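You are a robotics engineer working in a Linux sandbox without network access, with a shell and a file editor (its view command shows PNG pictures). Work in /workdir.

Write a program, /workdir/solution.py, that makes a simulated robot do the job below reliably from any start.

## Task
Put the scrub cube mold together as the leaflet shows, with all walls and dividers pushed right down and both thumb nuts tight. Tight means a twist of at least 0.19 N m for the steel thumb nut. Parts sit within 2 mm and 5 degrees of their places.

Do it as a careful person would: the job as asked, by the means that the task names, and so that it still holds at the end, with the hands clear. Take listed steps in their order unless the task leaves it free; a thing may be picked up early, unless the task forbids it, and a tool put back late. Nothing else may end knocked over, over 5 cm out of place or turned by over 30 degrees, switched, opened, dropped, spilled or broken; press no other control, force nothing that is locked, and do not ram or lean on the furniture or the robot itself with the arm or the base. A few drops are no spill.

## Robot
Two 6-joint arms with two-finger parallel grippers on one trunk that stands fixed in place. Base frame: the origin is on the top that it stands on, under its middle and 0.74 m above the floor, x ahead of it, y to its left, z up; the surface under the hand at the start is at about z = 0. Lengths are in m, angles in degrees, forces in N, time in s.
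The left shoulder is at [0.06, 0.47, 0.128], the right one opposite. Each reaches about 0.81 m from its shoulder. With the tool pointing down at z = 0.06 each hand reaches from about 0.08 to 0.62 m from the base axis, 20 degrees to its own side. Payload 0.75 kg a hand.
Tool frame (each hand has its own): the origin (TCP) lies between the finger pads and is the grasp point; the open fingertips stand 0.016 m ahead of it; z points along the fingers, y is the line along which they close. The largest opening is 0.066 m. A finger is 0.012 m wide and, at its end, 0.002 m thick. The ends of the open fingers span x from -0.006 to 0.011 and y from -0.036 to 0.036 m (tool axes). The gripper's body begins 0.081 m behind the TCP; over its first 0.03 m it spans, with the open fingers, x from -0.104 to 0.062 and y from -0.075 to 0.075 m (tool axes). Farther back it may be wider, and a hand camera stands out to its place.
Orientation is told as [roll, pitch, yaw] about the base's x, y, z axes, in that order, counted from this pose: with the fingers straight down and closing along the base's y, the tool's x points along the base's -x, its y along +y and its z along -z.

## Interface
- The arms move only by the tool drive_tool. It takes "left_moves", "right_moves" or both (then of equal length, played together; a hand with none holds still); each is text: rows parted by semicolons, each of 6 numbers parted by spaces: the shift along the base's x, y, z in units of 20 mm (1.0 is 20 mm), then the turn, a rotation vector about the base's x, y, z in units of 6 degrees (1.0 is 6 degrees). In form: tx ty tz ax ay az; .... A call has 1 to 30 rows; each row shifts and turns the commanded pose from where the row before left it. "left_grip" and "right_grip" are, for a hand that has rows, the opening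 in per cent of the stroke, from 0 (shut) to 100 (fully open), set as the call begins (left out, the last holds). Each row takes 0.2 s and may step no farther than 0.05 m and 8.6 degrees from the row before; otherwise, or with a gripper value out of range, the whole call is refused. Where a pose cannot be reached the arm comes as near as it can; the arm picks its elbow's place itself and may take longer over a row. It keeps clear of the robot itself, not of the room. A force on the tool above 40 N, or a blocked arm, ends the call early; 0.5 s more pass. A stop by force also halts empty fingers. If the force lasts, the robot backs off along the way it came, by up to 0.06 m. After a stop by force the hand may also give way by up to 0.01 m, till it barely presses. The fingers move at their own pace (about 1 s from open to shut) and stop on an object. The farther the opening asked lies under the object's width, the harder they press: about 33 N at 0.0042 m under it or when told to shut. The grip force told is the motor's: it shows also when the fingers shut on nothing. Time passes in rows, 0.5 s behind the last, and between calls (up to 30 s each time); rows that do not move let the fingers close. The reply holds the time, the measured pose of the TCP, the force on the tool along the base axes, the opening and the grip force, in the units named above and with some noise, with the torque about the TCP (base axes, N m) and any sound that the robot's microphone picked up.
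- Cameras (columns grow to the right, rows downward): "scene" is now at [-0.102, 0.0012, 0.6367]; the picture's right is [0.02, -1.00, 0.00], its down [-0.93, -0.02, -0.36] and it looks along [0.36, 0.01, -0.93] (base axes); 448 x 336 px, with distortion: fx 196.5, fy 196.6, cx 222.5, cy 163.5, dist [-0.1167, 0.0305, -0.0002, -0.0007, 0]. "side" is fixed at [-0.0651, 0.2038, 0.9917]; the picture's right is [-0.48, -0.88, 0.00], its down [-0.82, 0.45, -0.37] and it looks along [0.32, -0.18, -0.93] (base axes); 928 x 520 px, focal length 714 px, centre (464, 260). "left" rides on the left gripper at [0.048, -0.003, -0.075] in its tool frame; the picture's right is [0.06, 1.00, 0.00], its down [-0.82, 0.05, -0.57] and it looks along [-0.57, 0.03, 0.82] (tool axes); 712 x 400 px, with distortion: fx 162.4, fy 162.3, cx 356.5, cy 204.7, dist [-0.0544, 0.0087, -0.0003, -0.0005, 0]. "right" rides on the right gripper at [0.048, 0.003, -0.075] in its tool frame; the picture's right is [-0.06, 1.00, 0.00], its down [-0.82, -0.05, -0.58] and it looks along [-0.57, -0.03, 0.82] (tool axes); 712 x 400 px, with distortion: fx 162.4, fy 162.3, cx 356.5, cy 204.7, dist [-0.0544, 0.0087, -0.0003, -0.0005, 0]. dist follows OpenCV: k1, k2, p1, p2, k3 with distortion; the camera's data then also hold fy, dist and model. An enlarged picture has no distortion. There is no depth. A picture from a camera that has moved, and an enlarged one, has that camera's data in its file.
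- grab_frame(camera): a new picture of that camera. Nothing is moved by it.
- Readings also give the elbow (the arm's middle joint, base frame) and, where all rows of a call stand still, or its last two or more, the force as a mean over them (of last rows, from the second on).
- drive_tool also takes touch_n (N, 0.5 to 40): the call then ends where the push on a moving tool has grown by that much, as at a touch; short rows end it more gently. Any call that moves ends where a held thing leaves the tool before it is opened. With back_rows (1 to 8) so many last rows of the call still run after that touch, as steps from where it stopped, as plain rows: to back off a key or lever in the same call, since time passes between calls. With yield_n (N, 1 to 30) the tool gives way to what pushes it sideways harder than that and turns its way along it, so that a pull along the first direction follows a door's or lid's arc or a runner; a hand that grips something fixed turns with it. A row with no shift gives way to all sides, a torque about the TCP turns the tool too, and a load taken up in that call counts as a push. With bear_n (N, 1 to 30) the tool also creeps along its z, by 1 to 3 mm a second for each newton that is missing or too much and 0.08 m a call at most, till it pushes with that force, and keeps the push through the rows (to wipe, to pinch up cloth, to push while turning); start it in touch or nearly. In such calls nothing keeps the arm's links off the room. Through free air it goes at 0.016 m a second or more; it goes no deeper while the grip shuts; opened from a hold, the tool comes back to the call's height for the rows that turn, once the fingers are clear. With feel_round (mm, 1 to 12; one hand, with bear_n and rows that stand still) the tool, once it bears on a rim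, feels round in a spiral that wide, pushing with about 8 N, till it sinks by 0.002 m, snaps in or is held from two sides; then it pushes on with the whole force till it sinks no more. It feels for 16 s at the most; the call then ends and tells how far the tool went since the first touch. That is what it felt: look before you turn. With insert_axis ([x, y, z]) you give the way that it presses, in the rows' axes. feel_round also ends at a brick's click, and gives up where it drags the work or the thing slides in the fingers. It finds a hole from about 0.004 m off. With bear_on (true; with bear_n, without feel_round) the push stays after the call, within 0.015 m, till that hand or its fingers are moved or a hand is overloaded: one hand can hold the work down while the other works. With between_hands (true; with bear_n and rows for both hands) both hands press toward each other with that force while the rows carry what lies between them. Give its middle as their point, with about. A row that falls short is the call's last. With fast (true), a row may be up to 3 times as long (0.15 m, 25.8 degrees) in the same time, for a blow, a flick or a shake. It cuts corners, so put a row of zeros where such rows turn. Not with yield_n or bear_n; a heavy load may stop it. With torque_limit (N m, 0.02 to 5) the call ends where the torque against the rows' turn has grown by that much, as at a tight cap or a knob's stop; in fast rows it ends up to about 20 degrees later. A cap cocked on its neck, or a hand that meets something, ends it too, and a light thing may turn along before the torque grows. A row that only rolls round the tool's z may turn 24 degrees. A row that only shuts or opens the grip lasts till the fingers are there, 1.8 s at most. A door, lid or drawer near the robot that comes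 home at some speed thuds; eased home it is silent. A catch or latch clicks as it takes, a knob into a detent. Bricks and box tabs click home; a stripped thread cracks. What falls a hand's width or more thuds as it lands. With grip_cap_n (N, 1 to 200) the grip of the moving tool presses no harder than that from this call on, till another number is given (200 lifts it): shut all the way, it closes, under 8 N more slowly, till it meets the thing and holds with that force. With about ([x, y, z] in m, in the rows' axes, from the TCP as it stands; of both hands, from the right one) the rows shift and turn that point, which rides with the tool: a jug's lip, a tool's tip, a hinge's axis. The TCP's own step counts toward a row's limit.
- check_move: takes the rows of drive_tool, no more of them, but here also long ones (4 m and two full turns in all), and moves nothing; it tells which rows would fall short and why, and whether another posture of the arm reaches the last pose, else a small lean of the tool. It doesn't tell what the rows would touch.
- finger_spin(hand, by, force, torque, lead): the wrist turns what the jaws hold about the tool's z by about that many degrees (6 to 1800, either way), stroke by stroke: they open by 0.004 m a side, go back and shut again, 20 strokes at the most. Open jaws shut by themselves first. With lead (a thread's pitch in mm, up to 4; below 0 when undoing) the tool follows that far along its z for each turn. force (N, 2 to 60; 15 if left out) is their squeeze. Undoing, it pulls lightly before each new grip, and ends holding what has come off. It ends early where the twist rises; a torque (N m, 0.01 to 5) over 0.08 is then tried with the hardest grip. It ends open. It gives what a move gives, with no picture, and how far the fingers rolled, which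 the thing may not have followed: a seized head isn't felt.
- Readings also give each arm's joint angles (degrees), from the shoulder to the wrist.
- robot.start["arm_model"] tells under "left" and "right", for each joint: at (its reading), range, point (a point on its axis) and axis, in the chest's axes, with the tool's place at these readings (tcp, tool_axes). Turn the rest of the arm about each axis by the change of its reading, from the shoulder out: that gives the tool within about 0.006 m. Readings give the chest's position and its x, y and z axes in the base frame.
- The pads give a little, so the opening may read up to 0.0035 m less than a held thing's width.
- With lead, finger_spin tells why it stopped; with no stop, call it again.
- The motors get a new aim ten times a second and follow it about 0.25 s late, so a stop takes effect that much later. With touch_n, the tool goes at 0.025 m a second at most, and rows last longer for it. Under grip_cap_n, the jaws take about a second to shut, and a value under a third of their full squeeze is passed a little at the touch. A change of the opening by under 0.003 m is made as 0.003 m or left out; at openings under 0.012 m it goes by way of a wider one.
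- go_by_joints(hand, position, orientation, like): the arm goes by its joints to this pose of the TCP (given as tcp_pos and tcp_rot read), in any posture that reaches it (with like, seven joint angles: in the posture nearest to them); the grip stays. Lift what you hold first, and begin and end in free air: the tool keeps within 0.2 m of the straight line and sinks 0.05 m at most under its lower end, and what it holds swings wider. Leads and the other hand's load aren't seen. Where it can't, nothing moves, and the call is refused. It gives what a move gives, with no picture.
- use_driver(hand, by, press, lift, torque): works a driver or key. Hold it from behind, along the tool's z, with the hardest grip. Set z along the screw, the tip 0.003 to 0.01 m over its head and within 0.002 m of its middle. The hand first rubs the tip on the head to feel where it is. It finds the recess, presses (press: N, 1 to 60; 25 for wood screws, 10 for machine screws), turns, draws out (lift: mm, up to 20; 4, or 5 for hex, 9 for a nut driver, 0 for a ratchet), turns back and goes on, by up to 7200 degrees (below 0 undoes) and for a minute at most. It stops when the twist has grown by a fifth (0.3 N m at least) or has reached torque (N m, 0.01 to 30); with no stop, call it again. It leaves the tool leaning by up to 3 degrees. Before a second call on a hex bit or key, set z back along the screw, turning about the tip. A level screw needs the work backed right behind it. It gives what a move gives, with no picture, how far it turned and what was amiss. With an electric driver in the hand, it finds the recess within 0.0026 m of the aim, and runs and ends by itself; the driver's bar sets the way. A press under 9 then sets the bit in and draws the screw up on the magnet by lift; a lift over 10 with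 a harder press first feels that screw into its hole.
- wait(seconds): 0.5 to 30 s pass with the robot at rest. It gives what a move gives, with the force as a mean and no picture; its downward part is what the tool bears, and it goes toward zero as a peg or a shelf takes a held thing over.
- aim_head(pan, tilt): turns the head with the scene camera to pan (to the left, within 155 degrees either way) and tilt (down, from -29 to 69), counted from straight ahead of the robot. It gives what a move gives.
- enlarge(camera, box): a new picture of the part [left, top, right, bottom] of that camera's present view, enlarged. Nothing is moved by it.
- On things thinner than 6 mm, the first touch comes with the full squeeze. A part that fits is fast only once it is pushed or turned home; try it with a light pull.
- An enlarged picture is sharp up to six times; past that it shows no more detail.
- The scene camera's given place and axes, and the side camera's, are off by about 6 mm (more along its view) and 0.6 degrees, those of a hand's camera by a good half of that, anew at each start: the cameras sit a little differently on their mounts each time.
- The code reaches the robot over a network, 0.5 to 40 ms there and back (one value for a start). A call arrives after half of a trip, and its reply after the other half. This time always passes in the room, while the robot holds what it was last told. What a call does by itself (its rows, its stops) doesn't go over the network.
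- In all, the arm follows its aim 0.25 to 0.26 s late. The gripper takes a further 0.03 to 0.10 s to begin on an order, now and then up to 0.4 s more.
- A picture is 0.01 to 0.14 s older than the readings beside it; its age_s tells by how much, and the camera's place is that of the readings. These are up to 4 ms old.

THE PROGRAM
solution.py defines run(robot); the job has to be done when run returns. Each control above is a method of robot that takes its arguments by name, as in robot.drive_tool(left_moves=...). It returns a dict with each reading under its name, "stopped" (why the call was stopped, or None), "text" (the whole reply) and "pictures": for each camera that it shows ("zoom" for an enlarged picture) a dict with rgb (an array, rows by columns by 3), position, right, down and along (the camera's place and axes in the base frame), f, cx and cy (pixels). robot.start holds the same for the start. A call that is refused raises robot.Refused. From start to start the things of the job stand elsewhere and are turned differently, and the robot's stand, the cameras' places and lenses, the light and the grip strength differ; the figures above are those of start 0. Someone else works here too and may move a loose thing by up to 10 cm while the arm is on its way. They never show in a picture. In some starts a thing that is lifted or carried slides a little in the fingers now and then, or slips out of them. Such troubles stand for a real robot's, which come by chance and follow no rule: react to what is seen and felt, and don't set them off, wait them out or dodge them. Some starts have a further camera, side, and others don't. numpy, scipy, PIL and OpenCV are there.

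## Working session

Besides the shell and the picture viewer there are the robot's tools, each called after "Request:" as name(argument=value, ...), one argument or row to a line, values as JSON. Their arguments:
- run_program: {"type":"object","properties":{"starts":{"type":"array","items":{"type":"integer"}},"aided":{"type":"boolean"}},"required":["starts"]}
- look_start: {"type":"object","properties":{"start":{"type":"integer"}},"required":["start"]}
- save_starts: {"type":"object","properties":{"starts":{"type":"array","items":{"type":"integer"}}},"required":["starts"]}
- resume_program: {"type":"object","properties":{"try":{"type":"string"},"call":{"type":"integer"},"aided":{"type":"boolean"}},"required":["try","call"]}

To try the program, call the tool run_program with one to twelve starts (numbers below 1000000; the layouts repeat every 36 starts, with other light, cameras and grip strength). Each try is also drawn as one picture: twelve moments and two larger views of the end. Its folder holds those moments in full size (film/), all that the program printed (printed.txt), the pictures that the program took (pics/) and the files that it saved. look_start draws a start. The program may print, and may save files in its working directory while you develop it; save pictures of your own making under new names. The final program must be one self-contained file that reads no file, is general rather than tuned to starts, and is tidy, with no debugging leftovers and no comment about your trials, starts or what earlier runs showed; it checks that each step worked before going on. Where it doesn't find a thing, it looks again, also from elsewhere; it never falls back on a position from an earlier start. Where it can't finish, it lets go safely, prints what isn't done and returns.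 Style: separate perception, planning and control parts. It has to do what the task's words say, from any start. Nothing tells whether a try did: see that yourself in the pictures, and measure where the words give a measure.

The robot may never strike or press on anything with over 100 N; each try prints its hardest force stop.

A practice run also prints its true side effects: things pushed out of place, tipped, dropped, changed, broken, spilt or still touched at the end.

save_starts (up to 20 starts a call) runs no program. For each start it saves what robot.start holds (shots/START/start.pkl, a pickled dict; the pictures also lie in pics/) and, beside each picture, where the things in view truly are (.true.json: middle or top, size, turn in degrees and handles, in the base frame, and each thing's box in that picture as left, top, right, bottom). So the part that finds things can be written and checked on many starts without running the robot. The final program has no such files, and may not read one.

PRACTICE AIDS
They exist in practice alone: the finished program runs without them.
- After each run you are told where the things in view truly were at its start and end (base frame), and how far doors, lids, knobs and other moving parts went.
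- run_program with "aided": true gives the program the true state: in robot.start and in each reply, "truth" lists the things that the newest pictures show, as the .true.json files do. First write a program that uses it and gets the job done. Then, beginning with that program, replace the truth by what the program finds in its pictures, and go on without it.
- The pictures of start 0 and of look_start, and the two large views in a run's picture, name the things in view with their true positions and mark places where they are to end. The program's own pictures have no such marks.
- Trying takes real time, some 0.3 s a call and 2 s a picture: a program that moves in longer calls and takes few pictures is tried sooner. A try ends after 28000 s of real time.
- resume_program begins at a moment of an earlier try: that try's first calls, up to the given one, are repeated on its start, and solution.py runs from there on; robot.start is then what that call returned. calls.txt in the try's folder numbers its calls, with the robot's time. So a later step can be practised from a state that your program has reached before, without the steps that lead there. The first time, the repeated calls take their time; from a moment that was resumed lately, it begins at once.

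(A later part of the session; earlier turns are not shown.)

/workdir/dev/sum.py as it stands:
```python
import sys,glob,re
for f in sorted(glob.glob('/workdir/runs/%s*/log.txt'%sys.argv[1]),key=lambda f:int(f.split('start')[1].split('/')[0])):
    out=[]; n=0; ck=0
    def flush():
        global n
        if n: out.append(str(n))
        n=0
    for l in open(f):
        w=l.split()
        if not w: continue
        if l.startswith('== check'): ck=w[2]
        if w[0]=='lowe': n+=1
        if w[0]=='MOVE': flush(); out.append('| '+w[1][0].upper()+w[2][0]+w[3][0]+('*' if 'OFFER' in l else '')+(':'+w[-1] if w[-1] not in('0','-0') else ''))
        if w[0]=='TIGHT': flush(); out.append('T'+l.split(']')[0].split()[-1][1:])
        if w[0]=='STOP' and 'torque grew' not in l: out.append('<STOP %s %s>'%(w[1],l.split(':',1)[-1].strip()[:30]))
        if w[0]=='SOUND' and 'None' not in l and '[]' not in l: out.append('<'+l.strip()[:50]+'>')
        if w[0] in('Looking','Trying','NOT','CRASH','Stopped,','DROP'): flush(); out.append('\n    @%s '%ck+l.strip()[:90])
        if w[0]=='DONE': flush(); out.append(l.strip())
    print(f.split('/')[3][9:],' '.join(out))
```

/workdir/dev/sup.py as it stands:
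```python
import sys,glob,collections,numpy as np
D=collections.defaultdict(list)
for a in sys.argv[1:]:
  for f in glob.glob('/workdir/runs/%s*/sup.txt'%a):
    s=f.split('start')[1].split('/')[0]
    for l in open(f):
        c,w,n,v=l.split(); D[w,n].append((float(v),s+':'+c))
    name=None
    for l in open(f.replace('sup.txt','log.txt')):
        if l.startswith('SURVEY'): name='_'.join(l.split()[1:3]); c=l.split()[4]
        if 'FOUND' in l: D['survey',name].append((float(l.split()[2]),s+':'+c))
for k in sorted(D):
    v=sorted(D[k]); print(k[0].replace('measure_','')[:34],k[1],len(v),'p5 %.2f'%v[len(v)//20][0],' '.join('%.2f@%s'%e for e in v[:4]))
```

Request:
run_program(
  starts=[207,243,215,237,263,201,228,239,277,25],
  aided=true,
)

```text
start 207: the program ran to its end; ended at 681 s after 763 calls; force stops 0; side effects: none; picture: runs/049_start207/film.png
truly, at the start (base frame, m): long mold wall middle [0.432, 0.357, 0.029], turned -90.0 degrees; short mold wall middle [0.307, 0.357, 0.027], turned -90.0 degrees; long divider middle [0.391, -0.1, 0.031], turned -90.0 degrees; long mold wall middle [0.37, 0.357, 0.029], turned -90.0 degrees; short mold wall middle [0.198, 0.343, 0.027], turned 27.0 degrees; long divider middle [0.436, -0.1, 0.031], turned -90.0 degrees; short divider middle [0.258, -0.1, 0.031], turned -90.0 degrees; short divider middle [0.303, -0.1, 0.031], turned -90.0 degrees; short divider middle [0.346, -0.1, 0.031], turned -90.0 degrees; steel thumb nut middle [0.442, 0.156, 0.017], turned 82.0 degrees; steel thumb nut middle [0.443, 0.225, 0.017], turned 64.0 degrees; mold base middle [0.307, 0.125, 0.043], turned -90.0 degrees; mold parts board middle [0.337, 0.125, 0.011], turned -90.0 degrees;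 mold leaflet middle [0.57, 0.125, 0.133], turned -90.0 degrees
truly, at the end (base frame, m): long mold wall middle [0.244, 0.124, 0.045], turned 90.0 degrees; short mold wall middle [0.307, 0.198, 0.047], turned 0.0 degrees; long divider middle [0.325, 0.124, 0.051], turned -90.0 degrees; long mold wall middle [0.37, 0.124, 0.045], turned -90.0 degrees; short mold wall middle [0.308, 0.049, 0.047], turned 180.0 degrees; long divider middle [0.29, 0.124, 0.051], turned -90.0 degrees; short divider middle [0.308, 0.088, 0.051], turned 0.0 degrees; short divider middle [0.307, 0.123, 0.051], turned 0.0 degrees; short divider middle [0.307, 0.159, 0.051], turned 0.0 degrees; steel thumb nut middle [0.373, 0.107, 0.073], turned -58.0 degrees; steel thumb nut middle [0.241, 0.142, 0.073], turned -158.0 degrees

start 243: the program ran to its end; ended at 680 s after 753 calls; force stops 0; side effects: none; picture: runs/049_start243/film.png
truly, at the start (base frame, m): long mold wall middle [0.432, 0.357, 0.029], turned -90.0 degrees; short mold wall middle [0.307, 0.357, 0.027], turned -90.0 degrees; long divider middle [0.391, -0.1, 0.031], turned -90.0 degrees; long mold wall middle [0.37, 0.357, 0.029], turned -90.0 degrees; short mold wall middle [0.198, 0.343, 0.027], turned 27.0 degrees; long divider middle [0.436, -0.1, 0.031], turned -90.0 degrees; short divider middle [0.258, -0.1, 0.031], turned -90.0 degrees; short divider middle [0.303, -0.1, 0.031], turned -90.0 degrees; short divider middle [0.346, -0.1, 0.031], turned -90.0 degrees; steel thumb nut middle [0.442, 0.156, 0.017], turned 82.0 degrees; steel thumb nut middle [0.443, 0.225, 0.017], turned 64.0 degrees; mold base middle [0.307, 0.125, 0.043], turned -90.0 degrees; mold parts board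 middle [0.337, 0.125, 0.011], turned -90.0 degrees; mold leaflet middle [0.57, 0.125, 0.133], turned -90.0 degrees
truly, at the end (base frame, m): long mold wall middle [0.244, 0.125, 0.045], turned 90.0 degrees; short mold wall middle [0.307, 0.201, 0.047], turned 1.0 degrees; long divider middle [0.325, 0.126, 0.051], turned -90.0 degrees; long mold wall middle [0.37, 0.127, 0.045], turned -89.0 degrees; short mold wall middle [0.308, 0.051, 0.047], turned -179.0 degrees; long divider middle [0.29, 0.126, 0.051], turned -90.0 degrees; short divider middle [0.307, 0.126, 0.051], turned 1.0 degrees; short divider middle [0.307, 0.161, 0.051], turned 1.0 degrees; short divider middle [0.308, 0.091, 0.051], turned 0.0 degrees; steel thumb nut middle [0.373, 0.109, 0.073], turned 59.0 degrees; steel thumb nut middle [0.241, 0.143, 0.073], turned 15.0 degrees

start 215: the program ran to its end; ended at 726 s after 785 calls; force stops 0; side effects: none; picture: runs/049_start215/film.png
truly, at the start (base frame, m): long mold wall middle [0.382, 0.307, 0.029], turned -90.0 degrees; short mold wall middle [0.257, 0.254, 0.027], turned 88.0 degrees; long divider middle [0.341, -0.15, 0.031], turned -90.0 degrees; long mold wall middle [0.32, 0.307, 0.029], turned -90.0 degrees; short mold wall middle [0.14, 0.325, 0.026], turned 179.0 degrees; long divider middle [0.386, -0.15, 0.031], turned -90.0 degrees; short divider middle [0.208, -0.15, 0.031], turned -90.0 degrees; short divider middle [0.253, -0.15, 0.031], turned -90.0 degrees; short divider middle [0.296, -0.15, 0.031], turned -90.0 degrees; steel thumb nut middle [0.384, 0.04, 0.017], turned 0.0 degrees; steel thumb nut middle [0.384, 0.11, 0.017], turned 0.0 degrees; mold leaflet middle [0.522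, 0.052, 0.133], turned -90.0 degrees; mold base middle [0.257, 0.075, 0.043], turned -90.0 degrees; mold parts board middle [0.287, 0.075, 0.011], turned -90.0 degrees
truly, at the end (base frame, m): long mold wall middle [0.194, 0.075, 0.045], turned 90.0 degrees; short mold wall middle [0.257, 0.001, 0.047], turned 180.0 degrees; long divider middle [0.274, 0.075, 0.051], turned 90.0 degrees; long mold wall middle [0.32, 0.075, 0.045], turned -90.0 degrees; short mold wall middle [0.256, 0.15, 0.047], turned 0.0 degrees; long divider middle [0.239, 0.075, 0.051], turned -90.0 degrees; short divider middle [0.257, 0.11, 0.051], turned 0.0 degrees; short divider middle [0.257, 0.04, 0.051], turned 0.0 degrees; short divider middle [0.256, 0.075, 0.051], turned -180.0 degrees; steel thumb nut middle [0.19, 0.093, 0.073], turned 19.0 degrees; steel thumb nut middle [0.322, 0.058, 0.073], turned -8.0 degrees

start 237: the program ran to its end; ended at 790 s after 817 calls; force stops 0; side effects: none; picture: runs/049_start237/film.png
truly, at the start (base frame, m): long mold wall middle [0.382, 0.307, 0.029], turned -90.0 degrees; short mold wall middle [0.255, 0.263, 0.027], turned 73.0 degrees; long divider middle [0.341, -0.15, 0.031], turned -90.0 degrees; long mold wall middle [0.32, 0.307, 0.029], turned -90.0 degrees; short mold wall middle [0.068, 0.162, 0.018], turned -118.0 degrees; long divider middle [0.386, -0.15, 0.031], turned -90.0 degrees; short divider middle [0.208, -0.15, 0.031], turned -90.0 degrees; short divider middle [0.253, -0.15, 0.031], turned -90.0 degrees; short divider middle [0.296, -0.15, 0.031], turned -90.0 degrees; steel thumb nut middle [0.384, 0.04, 0.017], turned 0.0 degrees; steel thumb nut middle [0.384, 0.11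, 0.017], turned 0.0 degrees; mold base middle [0.257, 0.075, 0.043], turned -90.0 degrees; mold parts board middle [0.287, 0.075, 0.011], turned -90.0 degrees; mold leaflet middle [0.529, 0.076, 0.133], turned -90.0 degrees
truly, at the end (base frame, m): long mold wall middle [0.193, 0.076, 0.045], turned 90.0 degrees; short mold wall middle [0.257, 0.002, 0.047], turned -179.0 degrees; long divider middle [0.274, 0.077, 0.051], turned 90.0 degrees; long mold wall middle [0.319, 0.077, 0.045], turned -90.0 degrees; short mold wall middle [0.256, 0.151, 0.047], turned 1.0 degrees; long divider middle [0.239, 0.076, 0.051], turned -90.0 degrees; short divider middle [0.256, 0.076, 0.051], turned 1.0 degrees; short divider middle [0.256, 0.111, 0.051], turned 1.0 degrees; short divider middle [0.256, 0.041, 0.051], turned 1.0 degrees; steel thumb nut middle [0.322, 0.059, 0.073], turned 62.0 degrees; steel thumb nut middle [0.19, 0.094, 0.073], turned -10.0 degrees

start 263: the program ran to its end; ended at 734 s after 829 calls; force stops 0; side effects: none; picture: runs/049_start263/film.png
truly, at the start (base frame, m): long mold wall middle [0.382, 0.307, 0.029], turned -90.0 degrees; short mold wall middle [0.257, 0.307, 0.027], turned -90.0 degrees; long divider middle [0.341, -0.15, 0.031], turned -90.0 degrees; long mold wall middle [0.32, 0.307, 0.029], turned -90.0 degrees; short mold wall middle [0.079, 0.243, 0.018], turned -104.0 degrees; long divider middle [0.386, -0.15, 0.031], turned -90.0 degrees; short divider middle [0.208, -0.15, 0.031], turned -90.0 degrees; short divider middle [0.253, -0.15, 0.031], turned -90.0 degrees; short divider middle [0.296, -0.15, 0.031], turned -90.0 degrees; steel thumb nut middle [0.384, 0.04, 0.017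], turned 0.0 degrees; steel thumb nut middle [0.39, 0.163, 0.017], turned 25.0 degrees; mold base middle [0.257, 0.075, 0.043], turned -90.0 degrees; mold parts board middle [0.287, 0.075, 0.011], turned -90.0 degrees; mold leaflet middle [0.523, 0.076, 0.133], turned -90.0 degrees
truly, at the end (base frame, m): long mold wall middle [0.194, 0.074, 0.045], turned 90.0 degrees; short mold wall middle [0.258, -0.001, 0.047], turned -180.0 degrees; long divider middle [0.275, 0.074, 0.051], turned 90.0 degrees; long mold wall middle [0.32, 0.074, 0.045], turned -90.0 degrees; short mold wall middle [0.257, 0.149, 0.047], turned 0.0 degrees; long divider middle [0.24, 0.074, 0.051], turned -90.0 degrees; short divider middle [0.258, 0.074, 0.051], turned 0.0 degrees; short divider middle [0.257, 0.109, 0.051], turned 0.0 degrees; short divider middle [0.258, 0.039, 0.051], turned 0.0 degrees; steel thumb nut middle [0.323, 0.057, 0.073], turned -38.0 degrees; steel thumb nut middle [0.191, 0.092, 0.073], turned 100.0 degrees

start 201: the program ran to its end; ended at 711 s after 767 calls; force stops 0; side effects: none; picture: runs/049_start201/film.png
truly, at the start (base frame, m): long mold wall middle [0.382, 0.307, 0.029], turned -90.0 degrees; short mold wall middle [0.255, 0.263, 0.027], turned 73.0 degrees; long divider middle [0.341, -0.15, 0.031], turned -90.0 degrees; long mold wall middle [0.32, 0.307, 0.029], turned -90.0 degrees; short mold wall middle [0.068, 0.162, 0.018], turned -118.0 degrees; long divider middle [0.386, -0.15, 0.031], turned -90.0 degrees; short divider middle [0.208, -0.15, 0.031], turned -90.0 degrees; short divider middle [0.253, -0.15, 0.031], turned -90.0 degrees; short divider middle [0.296, -0.15, 0.031], turned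 -90.0 degrees; steel thumb nut middle [0.384, 0.04, 0.017], turned 0.0 degrees; steel thumb nut middle [0.384, 0.11, 0.017], turned 0.0 degrees; mold base middle [0.257, 0.075, 0.043], turned -90.0 degrees; mold parts board middle [0.287, 0.075, 0.011], turned -90.0 degrees; mold leaflet middle [0.529, 0.076, 0.133], turned -90.0 degrees
truly, at the end (base frame, m): long mold wall middle [0.193, 0.077, 0.045], turned 90.0 degrees; short mold wall middle [0.256, 0.002, 0.047], turned -180.0 degrees; long divider middle [0.274, 0.077, 0.051], turned -90.0 degrees; long mold wall middle [0.319, 0.077, 0.045], turned -90.0 degrees; short mold wall middle [0.256, 0.152, 0.047], turned 0.0 degrees; long divider middle [0.239, 0.077, 0.051], turned -90.0 degrees; short divider middle [0.256, 0.077, 0.051], turned 0.0 degrees; short divider middle [0.257, 0.112, 0.051], turned 0.0 degrees; short divider middle [0.256, 0.042, 0.051], turned 0.0 degrees; steel thumb nut middle [0.19, 0.094, 0.073], turned -71.0 degrees; steel thumb nut middle [0.322, 0.06, 0.073], turned 21.0 degrees

start 228: the program ran to its end; ended at 733 s after 784 calls; force stops 0; side effects: none; picture: runs/049_start228/film.png
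truly, at the start (base frame, m): long mold wall middle [0.382, 0.307, 0.029], turned -90.0 degrees; short mold wall middle [0.257, 0.307, 0.027], turned -90.0 degrees; long divider middle [0.341, -0.15, 0.031], turned -90.0 degrees; long mold wall middle [0.32, 0.307, 0.029], turned -90.0 degrees; short mold wall middle [0.191, 0.352, 0.027], turned 123.0 degrees; long divider middle [0.386, -0.15, 0.031], turned -90.0 degrees; short divider middle [0.208, -0.15, 0.031], turned -90.0 degrees; short divider middle [0.253, -0.15, 0.031], turned -90.0 degrees; short divider middle [0.296, -0.15, 0.031], turned -90.0 degrees; steel thumb nut middle [0.381, 0.032, 0.017], turned -87.0 degrees; steel thumb nut middle [0.384, 0.085, 0.017], turned -13.0 degrees; mold base middle [0.257, 0.075, 0.043], turned -90.0 degrees; mold parts board middle [0.287, 0.075, 0.011], turned -90.0 degrees; mold leaflet middle [0.52, 0.075, 0.133], turned -90.0 degrees
truly, at the end (base frame, m): long mold wall middle [0.194, 0.076, 0.045], turned 90.0 degrees; short mold wall middle [0.258, 0.151, 0.047], turned 0.0 degrees; long divider middle [0.24, 0.076, 0.051], turned -90.0 degrees; long mold wall middle [0.32, 0.076, 0.045], turned -90.0 degrees; short mold wall middle [0.257, 0.001, 0.047], turned 180.0 degrees; long divider middle [0.275, 0.076, 0.051], turned -90.0 degrees; short divider middle [0.257, 0.076, 0.051], turned 0.0 degrees; short divider middle [0.258, 0.111, 0.051], turned 0.0 degrees; short divider middle [0.257, 0.041, 0.051], turned 0.0 degrees; steel thumb nut middle [0.191, 0.094, 0.073], turned -72.0 degrees; steel thumb nut middle [0.323, 0.058, 0.073], turned 66.0 degrees

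start 239: the program ran to its end; ended at 812 s after 882 calls; force stops 0; side effects: none; picture: runs/049_start239/film.png
truly, at the start (base frame, m): long mold wall middle [0.382, 0.307, 0.029], turned -90.0 degrees; short mold wall middle [0.278, 0.283, 0.027], turned -81.0 degrees; long divider middle [0.341, -0.15, 0.031], turned -90.0 degrees; long mold wall middle [0.32, 0.307, 0.029], turned -90.0 degrees; short mold wall middle [0.12, 0.328, 0.011], turned -122.0 degrees; long divider middle [0.386, -0.15, 0.031], turned -90.0 degrees; short divider middle [0.208, -0.15, 0.031], turned -90.0 degrees; short divider middle [0.253, -0.15, 0.031], turned -90.0 degrees; short divider middle [0.296, -0.15, 0.031], turned -90.0 degrees; steel thumb nut middle [0.384, 0.04, 0.017], turned 0.0 degrees; steel thumb nut middle [0.394, 0.155, 0.017], turned 72.0 degrees; mold leaflet middle [0.52, 0.075, 0.133], turned -90.0 degrees; mold base middle [0.257, 0.075, 0.043], turned -90.0 degrees; mold parts board middle [0.287, 0.075, 0.011], turned -90.0 degrees
truly, at the end (base frame, m): long mold wall middle [0.191, 0.081, 0.045], turned 90.0 degrees; short mold wall middle [0.253, 0.156, 0.047], turned 0.0 degrees; long divider middle [0.271, 0.081, 0.051], turned 90.0 degrees; long mold wall middle [0.317, 0.081, 0.045], turned -90.0 degrees; short mold wall middle [0.254, 0.006, 0.047], turned -180.0 degrees; long divider middle [0.236, 0.081, 0.051], turned -90.0 degrees; short divider middle [0.254, 0.116, 0.051], turned 0.0 degrees; short divider middle [0.254, 0.081, 0.051], turned 0.0 degrees; short divider middle [0.254, 0.046, 0.051], turned 0.0 degrees; steel thumb nut middle [0.188, 0.098, 0.073], turned -119.0 degrees; steel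 thumb nut middle [0.32, 0.063, 0.073], turned -12.0 degrees

start 277: the program ran to its end; ended at 768 s after 823 calls; force stops 0; side effects: none; picture: runs/049_start277/film.png
truly, at the start (base frame, m): long mold wall middle [0.382, 0.307, 0.029], turned -90.0 degrees; short mold wall middle [0.246, 0.265, 0.027], turned -92.0 degrees; long divider middle [0.341, -0.15, 0.031], turned -90.0 degrees; long mold wall middle [0.32, 0.307, 0.029], turned -90.0 degrees; short mold wall middle [0.185, 0.289, 0.027], turned -74.0 degrees; long divider middle [0.386, -0.15, 0.031], turned -90.0 degrees; short divider middle [0.208, -0.15, 0.031], turned -90.0 degrees; short divider middle [0.253, -0.15, 0.031], turned -90.0 degrees; short divider middle [0.296, -0.15, 0.031], turned -90.0 degrees; steel thumb nut middle [0.384, 0.04, 0.017], turned 0.0 degrees; steel thumb nut middle [0.384, 0.11, 0.017], turned 0.0 degrees; mold leaflet middle [0.53, 0.051, 0.133], turned -91.0 degrees; mold base middle [0.257, 0.075, 0.043], turned -90.0 degrees; mold parts board middle [0.287, 0.075, 0.011], turned -90.0 degrees
truly, at the end (base frame, m): long mold wall middle [0.189, 0.084, 0.045], turned 89.0 degrees; short mold wall middle [0.251, 0.008, 0.047], turned 180.0 degrees; long divider middle [0.269, 0.083, 0.051], turned 89.0 degrees; long mold wall middle [0.315, 0.083, 0.045], turned -91.0 degrees; short mold wall middle [0.253, 0.158, 0.047], turned -1.0 degrees; long divider middle [0.234, 0.083, 0.051], turned -91.0 degrees; short divider middle [0.252, 0.083, 0.051], turned 0.0 degrees; short divider middle [0.252, 0.118, 0.051], turned 0.0 degrees; short divider middle [0.251, 0.048, 0.051], turned 0.0 degrees; steel thumb nut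 middle [0.186, 0.101, 0.073], turned -128.0 degrees; steel thumb nut middle [0.318, 0.065, 0.073], turned -27.0 degrees

start 25: the program ran to its end; ended at 708 s after 764 calls; force stops 0; side effects: none; picture: runs/049_start25/film.png
truly, at the start (base frame, m): long mold wall middle [0.382, 0.307, 0.029], turned -90.0 degrees; short mold wall middle [0.246, 0.265, 0.027], turned -92.0 degrees; long divider middle [0.341, -0.15, 0.031], turned -90.0 degrees; long mold wall middle [0.32, 0.307, 0.029], turned -90.0 degrees; short mold wall middle [0.185, 0.289, 0.027], turned -74.0 degrees; long divider middle [0.386, -0.15, 0.031], turned -90.0 degrees; short divider middle [0.208, -0.15, 0.031], turned -90.0 degrees; short divider middle [0.253, -0.15, 0.031], turned -90.0 degrees; short divider middle [0.296, -0.15, 0.031], turned -90.0 degrees; steel thumb nut middle [0.384, 0.04, 0.017], turned 0.0 degrees; steel thumb nut middle [0.384, 0.11, 0.017], turned 0.0 degrees; mold leaflet middle [0.53, 0.051, 0.133], turned -91.0 degrees; mold base middle [0.257, 0.075, 0.043], turned -90.0 degrees; mold parts board middle [0.287, 0.075, 0.011], turned -90.0 degrees
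truly, at the end (base frame, m): long mold wall middle [0.193, 0.076, 0.045], turned 89.0 degrees; short mold wall middle [0.256, 0.001, 0.047], turned 180.0 degrees; long divider middle [0.274, 0.076, 0.051], turned 90.0 degrees; long mold wall middle [0.319, 0.075, 0.045], turned -90.0 degrees; short mold wall middle [0.257, 0.15, 0.047], turned 0.0 degrees; long divider middle [0.239, 0.076, 0.051], turned -90.0 degrees; short divider middle [0.257, 0.111, 0.051], turned 0.0 degrees; short divider middle [0.257, 0.076, 0.051], turned 0.0 degrees; short divider middle [0.256, 0.041, 0.051], turned 0.0 degrees; steel thumb nut middle [0.191, 0.094, 0.073], turned -131.0 degrees; steel thumb nut middle [0.323, 0.058, 0.073], turned -129.0 degrees
```

```bash
cd /workdir; python3 dev/sum.py 049; python3 dev/sup.py 049 | awk '{split($6,a,"@"); if (a[1]<0.83) print}'; grep -h CAL runs/049*/log.txt | sed 's/array//g; s/, .\[[^]]*|[^]]*\].//g' | awk 'NR%2==0'
```

```text
25 | Lwl 7 | Lwl 8 | Swl 5 | Swl 6 | Tnl 6 T.39 | Tnl 3 T.32 | Ldr:10 8 | Ldr:15 7 | Sdr:10 7 | Sdl:25 7 | Sdl:30 6 DONE t=704
201 | Lwl 8 | Lwl 8 | Swl 6 | Swl 6 | Tnl 3 T.32 | Tnl 3 T.37 | Ldr:10 7 | Ldr:15 7 | Sdr:10 7 | Sdl:25 6 | Sdl:30 6 DONE t=707
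207 | Lwl 9 | Lwl 8 | Swl 5 | Swl:20 6 | Tnl 3 T.45 | Tnl 4 T.37 | Ldr:25 6 | Ldl:30 7 | Sdl:20 6 | Sdl:20 6 | Sdl:25 7 DONE t=677
215 | Lwl 6 | Lwl 7 | Swl 6 | Swl 6 | Tnl 6 T.35 | Tnl 3 T.29 | Ldr:10 7 | Ldr:15 7 | Sdr:10 6 | Sdl:25 7 | Sdr:20 7 DONE t=722
228 | Lwl 8 | Lwl 7 | Swl 6 | Swl 6 | Tnl 3 T.38 | Tnl 4 T.35 | Ldr:-10 7 | Ldr:15 6 | Sdr:10 7 | Sdl:25 6 | Sdl:30 7 DONE t=730
237 | Lwl 7 | Lwl 8 | Swl 6 | Swl 6 | Tnl 3 T.39 | Tnl 3 T.31 | Ldr:10 12 | Ldr:15 8 | Sdr:10 6 | Sdl:25 6 | Sdl:30 6 DONE t=786
239 | Lwl 8 | Lwl 10 | Swl 6 | Swr* 
    @225 Looking afresh: the short wall is not where it was. | Swr* 5 | Tnl 3 T.34 | Tnl 3 T.29 | Ldr:10 7 | Ldr:15 7 | Sdr:10 7 | Sdl:25 7 | Sdl:30 11 DONE t=808
243 | Lwl 6 | Lwl 8 | Swl 6 | Swl:15 6 | Tnl 3 T.31 | Tnl 3 T.36 | Ldr:25 7 | Ldl:30 7 | Sdl:20 6 | Sdl:25 6 | Sdl:25 7 DONE t=676
263 | Lwl 8 | Lwl 8 | Swl 7 | Swl 5 | Tnl 
    @276 Looking afresh: the thumb nut is not where it was. | Tnl 3 T.37 | Tnl 4 T.34 | Ldr:10 7 | Ldr:15 6 | Sdr:10 6 | Sdl:25 6 | Sdl:30 7 DONE t=730
277 | Lwl 7 | Lwl 8 | Swl 6 | Swl 6 | Tnl 5 T.32 | Tnl 3 T.36 | Ldr:10 7 | Ldr:15 6 | Sdr:10 11 | Sdl:25 6 | Sdl:30 7 DONE t=764
confirmed<side_views<side_views mold_base 1286 p5 0.90 0.51@215:775 0.54@215:764 0.55@215:768 0.57@215:783
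hold long_wall 194 p5 0.91 0.79@207:136 0.81@207:142 0.85@207:154 0.85@207:144
hold short_divider 263 p5 0.89 0.79@207:708 0.82@207:591 0.82@207:653 0.84@207:744
part<find_part<approach long_divider 20 p5 0.86 0.80@237:484 0.86@263:598 0.94@237:587 0.95@228:542
part<find_part<approach short_divider 30 p5 0.81 0.80@237:648 0.81@228:717 0.82@237:762 0.84@25:710
part<find_part<take short_divider 73 p5 0.85 0.82@237:654 0.83@237:650 0.84@237:652 0.85@239:800
part<find_part<take short_wall 50 p5 0.98 0.37@239:230 0.96@239:275 0.98@239:279 0.98@215:153
part<find_part<take thumb_nut 49 p5 0.76 0.02@263:281 0.76@263:432 0.76@215:383 0.77@237:387
part<nut_height<fasten thumb_nut 20 p5 0.90 0.80@207:461 0.90@237:473 0.95@243:447 0.96@215:467
survey short_divider 30 p5 0.84 0.80@237:c28..41 0.84@215:c28..35 0.84@263:c28..35 0.85@239:c28..35
CAL [(4, ([0.98, 1.  , 1.03])), (4, ([0.94, 1.  , 1.07]))]
CAL [(4, ([0.94, 1.  , 1.06])), (4, ([0.92, 1.  , 1.08]))]
CAL [(4, ([0.83, 1.  , 1.09])), (4, ([0.96, 1.  , 1.03]))]
CAL [(4, ([0.92, 1.  , 1.09])), (4, ([0.91, 1.  , 1.08]))]
CAL [(4, ([1.02, 1.  , 0.98])), (4, ([1.01, 1.  , 0.99]))]
CAL [(4, ([0.94, 1.  , 1.08])), (4, ([0.92, 1.  , 1.08]))]
CAL [(4, ([1.  , 1.  , 1.04])), (4, ([0.98, 1.  , 1.03]))]
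CAL [(4, ([0.99, 1.  , 1.01])), (4, ([1.04, 1.  , 0.97]))]
CAL [(4, ([1.02, 1.  , 1.01])), (4, ([0.99, 1.  , 1.05]))]
CAL [(4, ([0.86, 1.  , 1.09])), (4, ([0.99, 1.  , 1.03]))]
```

```bash
cd /workdir && cp -r src old/c15 && awk 'length>120 {print FILENAME": "FNR}' src/*.py; cat dev/mk.sh; wc -l src/*.py
```

```text
#!/bin/bash
# usage: mk.sh [dev files...]  -> solution.py
cd /workdir; cat src/[1-9]*.py > solution.py
for f in "$@"; do echo >> solution.py; cat dev/$f >> solution.py; done
python3 -m py_compile solution.py && wc -l solution.py
   108 src/10_geometry.py
   250 src/20_shapes.py
    48 src/25_paint.py
   304 src/30_edges.py
   307 src/40_survey.py
   128 src/42_sight.py
   265 src/45_plan.py
   260 src/50_arm.py
   303 src/70_skills.py
   165 src/90_main.py
  2138 total
```

```bash
cd /workdir && dev/mk.sh && wc solution.py && python -m py_compile solution.py && grep -n -i -E "truth|debug|dbg|open\(|imwrite|\.save|pickle|start [0-9]|trial|earlier run" solution.py
```

```text
2138 solution.py
  2138  12141 101833 solution.py
```

```bash
cd /workdir && sed -n 1,410p solution.py
```

```text
"""Puts the scrub cube mold together in the leaflet's order: long walls, short walls, thumb nuts,
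long dividers, short dividers.

Perception matches the edges of the kit's shapes in the pictures of the head and the hands.
Planning chooses the part, the arm and the grip. Control lowers each part by sight, presses or
screws it home, and has it looked at before the next one is fetched.
"""
import contextlib
import copy
import itertools

import cv2
import numpy as np
from scipy.ndimage import map_coordinates
from scipy.spatial import ConvexHull
from scipy.spatial.transform import Rotation

MM = 1e-3
DEG = np.pi / 180
X, Y, Z = np.eye(3)


# ======================================================================
# Geometry: poses are 4 x 4 matrices, small motions are [shift, turn]
# ======================================================================

def turn(vector):
    return Rotation.from_rotvec(vector).as_matrix()


def turn_vector(rotation):
    return Rotation.from_matrix(rotation).as_rotvec()


def turn_upright(direction):
    """The least rotation that makes the direction point up."""
    axis = np.cross(direction, Z)
    return turn(unit(axis) * np.arctan2(norm(axis), direction[2]))


def pose(position=(0, 0, 0), rotation=np.eye(3)):
    result = np.eye(4)
    result[:3, :3], result[:3, 3] = rotation, position
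    return result


def flat_pose(x, y, z, yaw=0.0):
    return pose((x, y, z), turn(Z * yaw))


def inverse(frame):
    return pose(-frame[:3, :3].T @ frame[:3, 3], frame[:3, :3].T)


def apply(frame, points):
    return np.asarray(points) @ frame[:3, :3].T + frame[:3, 3]


def shifted(frame, shift):
    return pose(frame[:3, 3] + shift, frame[:3, :3])


def motion(step, pivot):
    """The rigid motion that turns by step[3:] about pivot and shifts by step[:3]."""
    rotation = turn(step[3:])
    return pose(pivot - rotation @ pivot + step[:3], rotation)


def stepped(frame, step):
    return pose(frame[:3, 3] + step[:3], turn(step[3:]) @ frame[:3, :3])


def step_between(start, goal):
    return np.r_[goal[:3, 3] - start[:3, 3], turn_vector(goal[:3, :3] @ start[:3, :3].T)]


def norm(vector):
    return float(np.linalg.norm(vector))


def unit(vectors):
    return vectors / np.maximum(np.linalg.norm(vectors, axis=-1, keepdims=True), 1e-12)


def heading(vector):
    return float(np.arctan2(vector[1], vector[0]))


def wrap(angle):
    return (angle + np.pi) % (2 * np.pi) - np.pi


def spread(shift_mm, turn_deg, axes=np.eye(3)):
    """Square root of the covariance of a small motion, from deviations along the given axes."""
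    result = np.zeros((6, 6))
    result[:3, :3] = axes * (np.ones(3) * shift_mm * MM)
    result[3:, 3:] = axes * (np.ones(3) * turn_deg * DEG)
    return result


DOWNWARD = np.diag([-1.0, 1.0, -1.0])


def downward(position, yaw):
    """A hand with its fingers straight down; its camera is on the side opposite to yaw."""
    return pose(position, turn(Z * yaw) @ DOWNWARD)


# ======================================================================
# The kit: shapes in their own frames (x along, y across, z up)
# ======================================================================

class Shape:
    """Edges to match in pictures and convex solids that hide things. Built in mm, kept in m."""

    def __init__(self, name, size):
        self.name = name
        self.size = np.array(size, float) * MM
        self.thin = size[1] < 5
        self.edges = np.zeros((0, 4, 3))      # two ends, then the normals of the two faces
        self.paints = []
        self.rods = []                        # upright cylinders: centre, radius, low, high, paint
        self.solids = []                      # half spaces [normal, offset]
        self.hulls = []

    def add_edge(self, a, b, normal_a, normal_b, paint):
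        edge = [np.multiply(a, MM), np.multiply(b, MM), normal_a, normal_b]
        self.edges = np.concatenate([self.edges, [edge]])
        self.paints.append(paint)

    def add_solid(self, corners):
        corners = np.array(corners, float) * MM
        self.solids.append(np.unique(ConvexHull(corners).equations.round(7), axis=0))
        self.hulls.append(corners)

    def add_box(self, xs, ys, zs):
        self.add_solid(list(itertools.product(xs, ys, zs)))

    def add_prism(self, outline, low, high, paint, axes=np.eye(3), ribs=True, rims=(0, 1)):
        """Edges of an anticlockwise outline drawn out along the third of the axes."""
        points = np.array(outline, float)
        along = unit(np.roll(points, -1, 0) - points)
        normals = np.c_[along[:, 1], -along[:, 0]] @ axes[:2]
        points = points @ axes[:2]
        for i, a in enumerate(points):
            b = points[(i + 1) % len(points)]
            for rim in rims:
                lift = axes[2] * (low, high)[rim]
                self.add_edge(a + lift, b + lift, normals[i], axes[2] * (2 * rim - 1), paint)
            if ribs:
                self.add_edge(a + axes[2] * low, a + axes[2] * high, normals[i - 1], normals[i], paint)

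    def add_rod(self, x, y, radius, low, high, paint):
        self.rods.append((np.array([x, y, 0]) * MM, radius * MM, low * MM, high * MM, paint))
        self.add_solid([(*p, z) for p in circle(x, y, radius - 0.2, 10) for z in (low, high)])

    def add_hole(self, x, y, radius, z):
        """The mouth of a hole, in the top or the underside."""
        self.add_prism(circle(x, y, radius, 12), z, z, "hole", ribs=False, rims=(int(z > 0),))


def circle(x, y, radius, count):
    """A polygon whose sides touch the circle at their middles."""
    angles = np.arange(count) * 2 * np.pi / count
    return [x, y] + radius / np.cos(np.pi / count) * np.c_[np.cos(angles), np.sin(angles)]


def rectangle(length, width):
    return np.array([(-1, -1), (1, -1), (1, 1), (-1, 1)]) * [length / 2, width / 2]


def wall_shape(name, size, grooves, paint):
    """A wall whose grooves (middle, width, depth) open toward -y."""
    shape = Shape(name, size)
    x, y, z = np.array(size) / 2
    outline, ends = [(-x, -y)], [-x]
    for middle, width, depth in grooves:
        a, b = middle - width / 2, middle + width / 2
        outline += [(a, -y), (a, depth - y), (b, depth - y), (b, -y)]
        ends += [a, b]
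    shape.add_prism(outline + [(x, -y), (x, y), (-x, y)], -z, z, paint)
    shape.add_box((-x, x), (grooves[0][2] - y, y), (-z, z))
    for span in np.reshape(ends + [x], (-1, 2)):
        shape.add_box(span, (-y, y), (-z, z))
    return shape


def divider_shape(name, length, slots, slots_up, paint):
    shape = Shape(name, (length, 3, 44))
    x, z, side = length / 2, 22, 1 if slots_up else -1
    notches, ends = [], [-x]
    for middle in slots:
        a, b = middle - 1.9, middle + 1.9
        mouth, throat = side * z, side * (z - 2)
        notches += [(a - 0.8, mouth), (a, throat), (a, 0), (b, 0), (b, throat), (b + 0.8, mouth)]
        ends += [a, b]
    foot = [(-x, 1.5 - z), (1.5 - x, -z)] + ([] if slots_up else notches) + [(x - 1.5, -z), (x, 1.5 - z)]
    top = [(x, z)] + (notches[::-1] if slots_up else []) + [(-x, z)]
    shape.add_prism(foot + top, -1.5, 1.5, paint, axes=np.array([X, Z, -Y]))
    shape.add_box((-x, x), (-1.5, 1.5), (0, -side * z))
    for span in np.reshape(ends + [x], (-1, 2)):
        shape.add_box(span, (-1.5, 1.5), (-z, z))
    return shape


def long_wall_shape():
    grooves = [(-74.5, 12.8, 5), (-35, 3.8, 5), (0, 3.8, 5), (35, 3.8, 5), (74.5, 12.8, 5)]
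    shape = wall_shape("long wall", (187.8, 23.9, 39.9), grooves, "pine")
    for z in (-19.95, 19.95):
        shape.add_hole(17.5, 3, 3.5, z)
    return shape


def nut_shape():
    shape = Shape("thumb nut", (26, 26, 16))
    shape.add_rod(0, 0, 12.7, -2, 7.3, "knurl")
    shape.add_rod(0, 0, 7.5, -8, -2, "knurl")
    shape.add_prism(circle(0, 0, 12.35, 32), 8, 8, "steel", ribs=False, rims=(1,))
    shape.add_hole(0, 0, 3, 8)
    for radius, z in ((12.3, -2), (7.45, -8), (3.4, -8)):
        shape.add_prism(circle(0, 0, radius, 24), z, z, "mirror", ribs=False, rims=(0,))
    return shape


def base_shape():
    """The mold base; its origin is the middle of its foot."""
    shape = Shape("mold base", (200, 160, 68))
    shape.add_prism(rectangle(199.8, 159.8), 2.3, 15.05, "slate")
    shape.add_box((-99.9, 99.9), (-79.9, 79.9), (2.3, 15))
    shape.add_prism(rectangle(176.3, 101.55), 15.5, 19.5, "liner", ribs=False, rims=(1,))
    shape.add_box((-88, 88), (-50.7, 50.7), (2.3, 19.3))
    for side in (1, -1):
        shape.add_rod(17.5 * side, 66 * side, 3, 15.5, 66.5, "stud")
    return shape


def board_shape():
    """The parts board; its origin is the middle of its top."""
    shape = Shape("parts board", (680, 270, 9))
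    shape.add_prism(rectangle(679.4, 269.4), -9, -0.3, "maple", ribs=False, rims=(1,))
    shape.add_box((-339.7, 339.7), (-134.7, 134.7), (-20, -1.5))
    return shape


def rack_shape():
    """The pairs of blocks between which the dividers stand, in the board's frame."""
    shape = Shape("divider rack", (100, 194, 12))
    for x, y in itertools.product((180, 270), (-79, -34, 9, 54, 99)):
        shape.add_box((x - 5, x + 5), (y - 8, y + 8), (0, 12))
    return shape


def finger_shape(opening):
    """The outline of both fingertips as the hand's camera sees it, in the tool's frame."""
    shape = Shape("fingers", (0, 0, 0))
    for side in (1, -1):
        outline = np.array([(13.1, 8.4, -4.5), (9.5, 0.3, 14), (9, 0, 16.5), (-1.9, 0, 16.5), (-12.1, 2.8, -13.5)])
        outline[:, 1] = side * (outline[:, 1] + opening / MM / 2)
        shape.add_edge(outline[0], outline[1], X - Z, X + 2 * Z, "finger")
        for a, b in zip(outline[2:], outline[3:]):
            shape.add_edge(a, b, -side * Y, Z - X, "finger")
    return shape


def hand_shape(opening):
    """What the gripper hides, in the tool's frame."""
    shape, half = Shape("hand", (0, 0, 0)), opening / MM / 2
    for side in (1, -1):
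        tip = itertools.product((-3, 10), side * (half + np.array([-0.7, 2.5])), [17.5])
        knuckle = itertools.product((-23, 23), side * (half + np.array([3.5, 26])), [-42])
        shape.add_solid([*tip, *knuckle])
        shape.add_box((-34, 30), (side * (half + 3.5), side * (half + 32)), (-81, -38))
    shape.add_box((-104, 40), (-75, 75), (-140, -77))
    return shape


LONG_WALL = long_wall_shape()
SHORT_WALL = wall_shape("short wall", (111, 11.8, 35.9), [(-17.5, 3.9, 3.9), (17.5, 3.9, 3.9)], "walnut")
LONG_DIVIDER = divider_shape("long divider", 144, (-35, 0, 35), True, "teal")
SHORT_DIVIDER = divider_shape("short divider", 111, (-17.5, 17.5), False, "pink")
NUT = nut_shape()
BASE = base_shape()
BOARD = board_shape()
RACK = rack_shape()
PAD = np.array([3.5, 0, 13.5]) * MM      # where the fingertips pinch, in the tool's frame


def mistakable_turns(part):
    """No turn, and the half turns that keep a part's outline but not its grooves, slots or hole."""
    lying = abs(part.pose[2, 2]) < 0.95
    axes = {LONG_WALL: [Z, X, Y], SHORT_WALL: [Z], NUT: [X]}.get(part.shape, [X] if lying else [])
    return [pose(rotation=turn(np.pi * axis)) for axis in (0 * Z, *axes)]


class Body:
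    """A shape at a pose in the room."""

    def __init__(self, shape, at):
        self.shape, self.pose = shape, at

    @property
    def centre(self):
        return self.pose[:3, 3]

    def corners(self):
        return apply(self.pose, np.concatenate(self.shape.hulls))

    def covers(self, points, margin=0.0):
        """Which points lie over or under the body."""
        return np.all(np.abs(apply(inverse(self.pose), points)[..., :2]) < self.shape.size[:2] / 2 + margin, axis=-1)

    def depths(self, points):
        """How deep the points lie in the body; less than zero outside it."""
        local = np.c_[apply(inverse(self.pose), points), np.ones(len(points))]
        return np.max([-(local @ solid.T).max(1) for solid in self.shape.solids], axis=0)


class Kit:
    """What is known of the base, the board and the parts."""

    def __init__(self, base, board):
        self.base, self.board, self.loose = base, board, []
        self.placed = {}      # part: its seat on the base

    def mold(self):
        return [self.base, *self.placed]

    def bodies(self, but=()):
        return [body for body in self.mold() + self.loose if body not in but]

    def place(self, part, seat):
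        self.loose.remove(part)
        self.placed[part] = seat

    def ground(self, points):
        """Points of the table, lifted onto the board and the mold, without those where the leaflet stands."""
        on_board = apply(inverse(self.board.pose), points)
        points = points[(on_board[:, 1] < BOARD.size[1] / 2) | (np.abs(on_board[:, 0]) > 0.2)]
        tops = {self.board: BOARD.size[2], self.base: BOARD.size[2] + 0.0195}
        tops.update({part: part.corners()[:, 2].max() for part in self.placed})
        return points + np.max([top * body.covers(points) for body, top in tops.items()], axis=0)[:, None] * Z

    def settle(self, part):
        """Takes a part that seems to stand nearly level on the board or the table to do just that."""
        foot = part.centre[2] - part.shape.size[2] / 2
        for level in (0, BOARD.size[2]):
            if part.pose[2, 2] > np.cos(3 * DEG) and abs(foot - level) < 2.5 * MM:
                set_level([part], level + part.shape.size[2] / 2, part.centre)


def set_level(bodies, height, pivot):
    """Tips and lifts the bodies together till the first stands upright with its centre at the height."""
    tip = motion(np.r_[0, 0, 0, np.cross(bodies[0].pose[:3, 2], Z)], pivot)
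    tip[2, 3] += height - apply(tip, bodies[0].centre)[2]
    for body in bodies:
        body.pose = tip @ body.pose


# ======================================================================
# Perception: colours
# ======================================================================

PAINTS = {      # ranges of redness, blueness and brightness
    "pine": ((0.0, 0.42), (-0.55, -0.2), (50, 235)),
    "walnut": ((0.12, 0.45), (-0.42, -0.04), (25, 160)),
    "teal": ((-1.0, -0.12), (-0.18, 0.08), (30, 235)),
    "pink": ((0.03, 0.8), (-0.1, 0.1), (45, 250)),
    "steel": ((-0.08, 0.19), (-0.18, 0.08), (40, 255)),
    "mirror": ((-0.1, 0.3), (-0.45, 0.05), (25, 255)),      # steel that does not face the ceiling
    "knurl": ((-0.05, 0.22), (-0.3, 0.05), (40, 255)),
    "stud": ((-0.05, 0.22), (-0.3, 0.05), (25, 255)),
    "hole": ((-0.1, 0.5), (-0.6, 0.1), (0, 150)),
    "slate": ((-0.05, 0.2), (-0.23, 0.08), (15, 150)),
    "liner": ((-0.05, 0.22), (-0.22, 0.05), (60, 255)),
    "maple": ((-0.02, 0.18), (-0.28, -0.02), (110, 255)),
    "finger": ((-0.15, 0.25), (-0.25, 0.15), (0, 110)),
}
PAINT_NAMES, PAINT_RANGES = list(PAINTS), np.array(list(PAINTS.values()))
HOLE, STEEL, MIRROR = ROUND_RIMS = [PAINT_NAMES.index(paint) for paint in ("hole", "steel", "mirror")]
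SLATE_TINT = np.array([1.09, 1, 0.92])      # the base's top, to a camera without a cast of its own
MAPLE_OVER_SLATE = np.array([2.15, 2.13, 1.84])
LIGHT_PAINTS = np.flatnonzero(PAINT_RANGES[:, 2, 1] > 230)
BALANCED_PAINTS = {      # narrower ranges, in shade and light, once the board's colour is made a light grey
    BOARD: [((-0.02, 0.04), (-0.05, 0.03), (180, 225))],
    BASE: [((-0.03, 0.06), (0.06, 0.16), (45, 125))],
    LONG_WALL: [((0.08, 0.33), (-0.32, -0.14), (65, 205))],
    SHORT_WALL: [((0.1, 0.35), (-0.2, 0.01), (35, 115))],
    NUT: [((-0.04, 0.07), (0.04, 0.14), (110, 190))],
    LONG_DIVIDER: [((-0.8, -0.25), (-0.05, 0.15), (45, 160)), ((-0.86, -0.4), (0.1, 0.24), (120, 180))],
    SHORT_DIVIDER: [((0.28, 0.6), (0.04, 0.22), (65, 180)), ((0.04, 0.3), (0.19, 0.32), (165, 245))],
}


def tints(rgb):
    """Redness and blueness (log ratios to green) and brightness."""
    logs = np.log(rgb + 20)
    return np.stack([logs[..., 0] - logs[..., 1], logs[..., 2] - logs[..., 1], rgb.mean(-1)], -1)


def likeness(rgb, ranges):
    """From 1 for colours within the ranges to 0 for those well outside."""
    seen, ranges = tints(rgb), np.array(ranges)
    outside = (seen - np.clip(seen, ranges[..., 0], ranges[..., 1])) / [0.06, 0.06, 25]
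    return np.exp(-0.5 * (outside ** 2).sum(-1))


# ======================================================================
# Perception: matching the edges of known shapes in pictures
# ======================================================================
```

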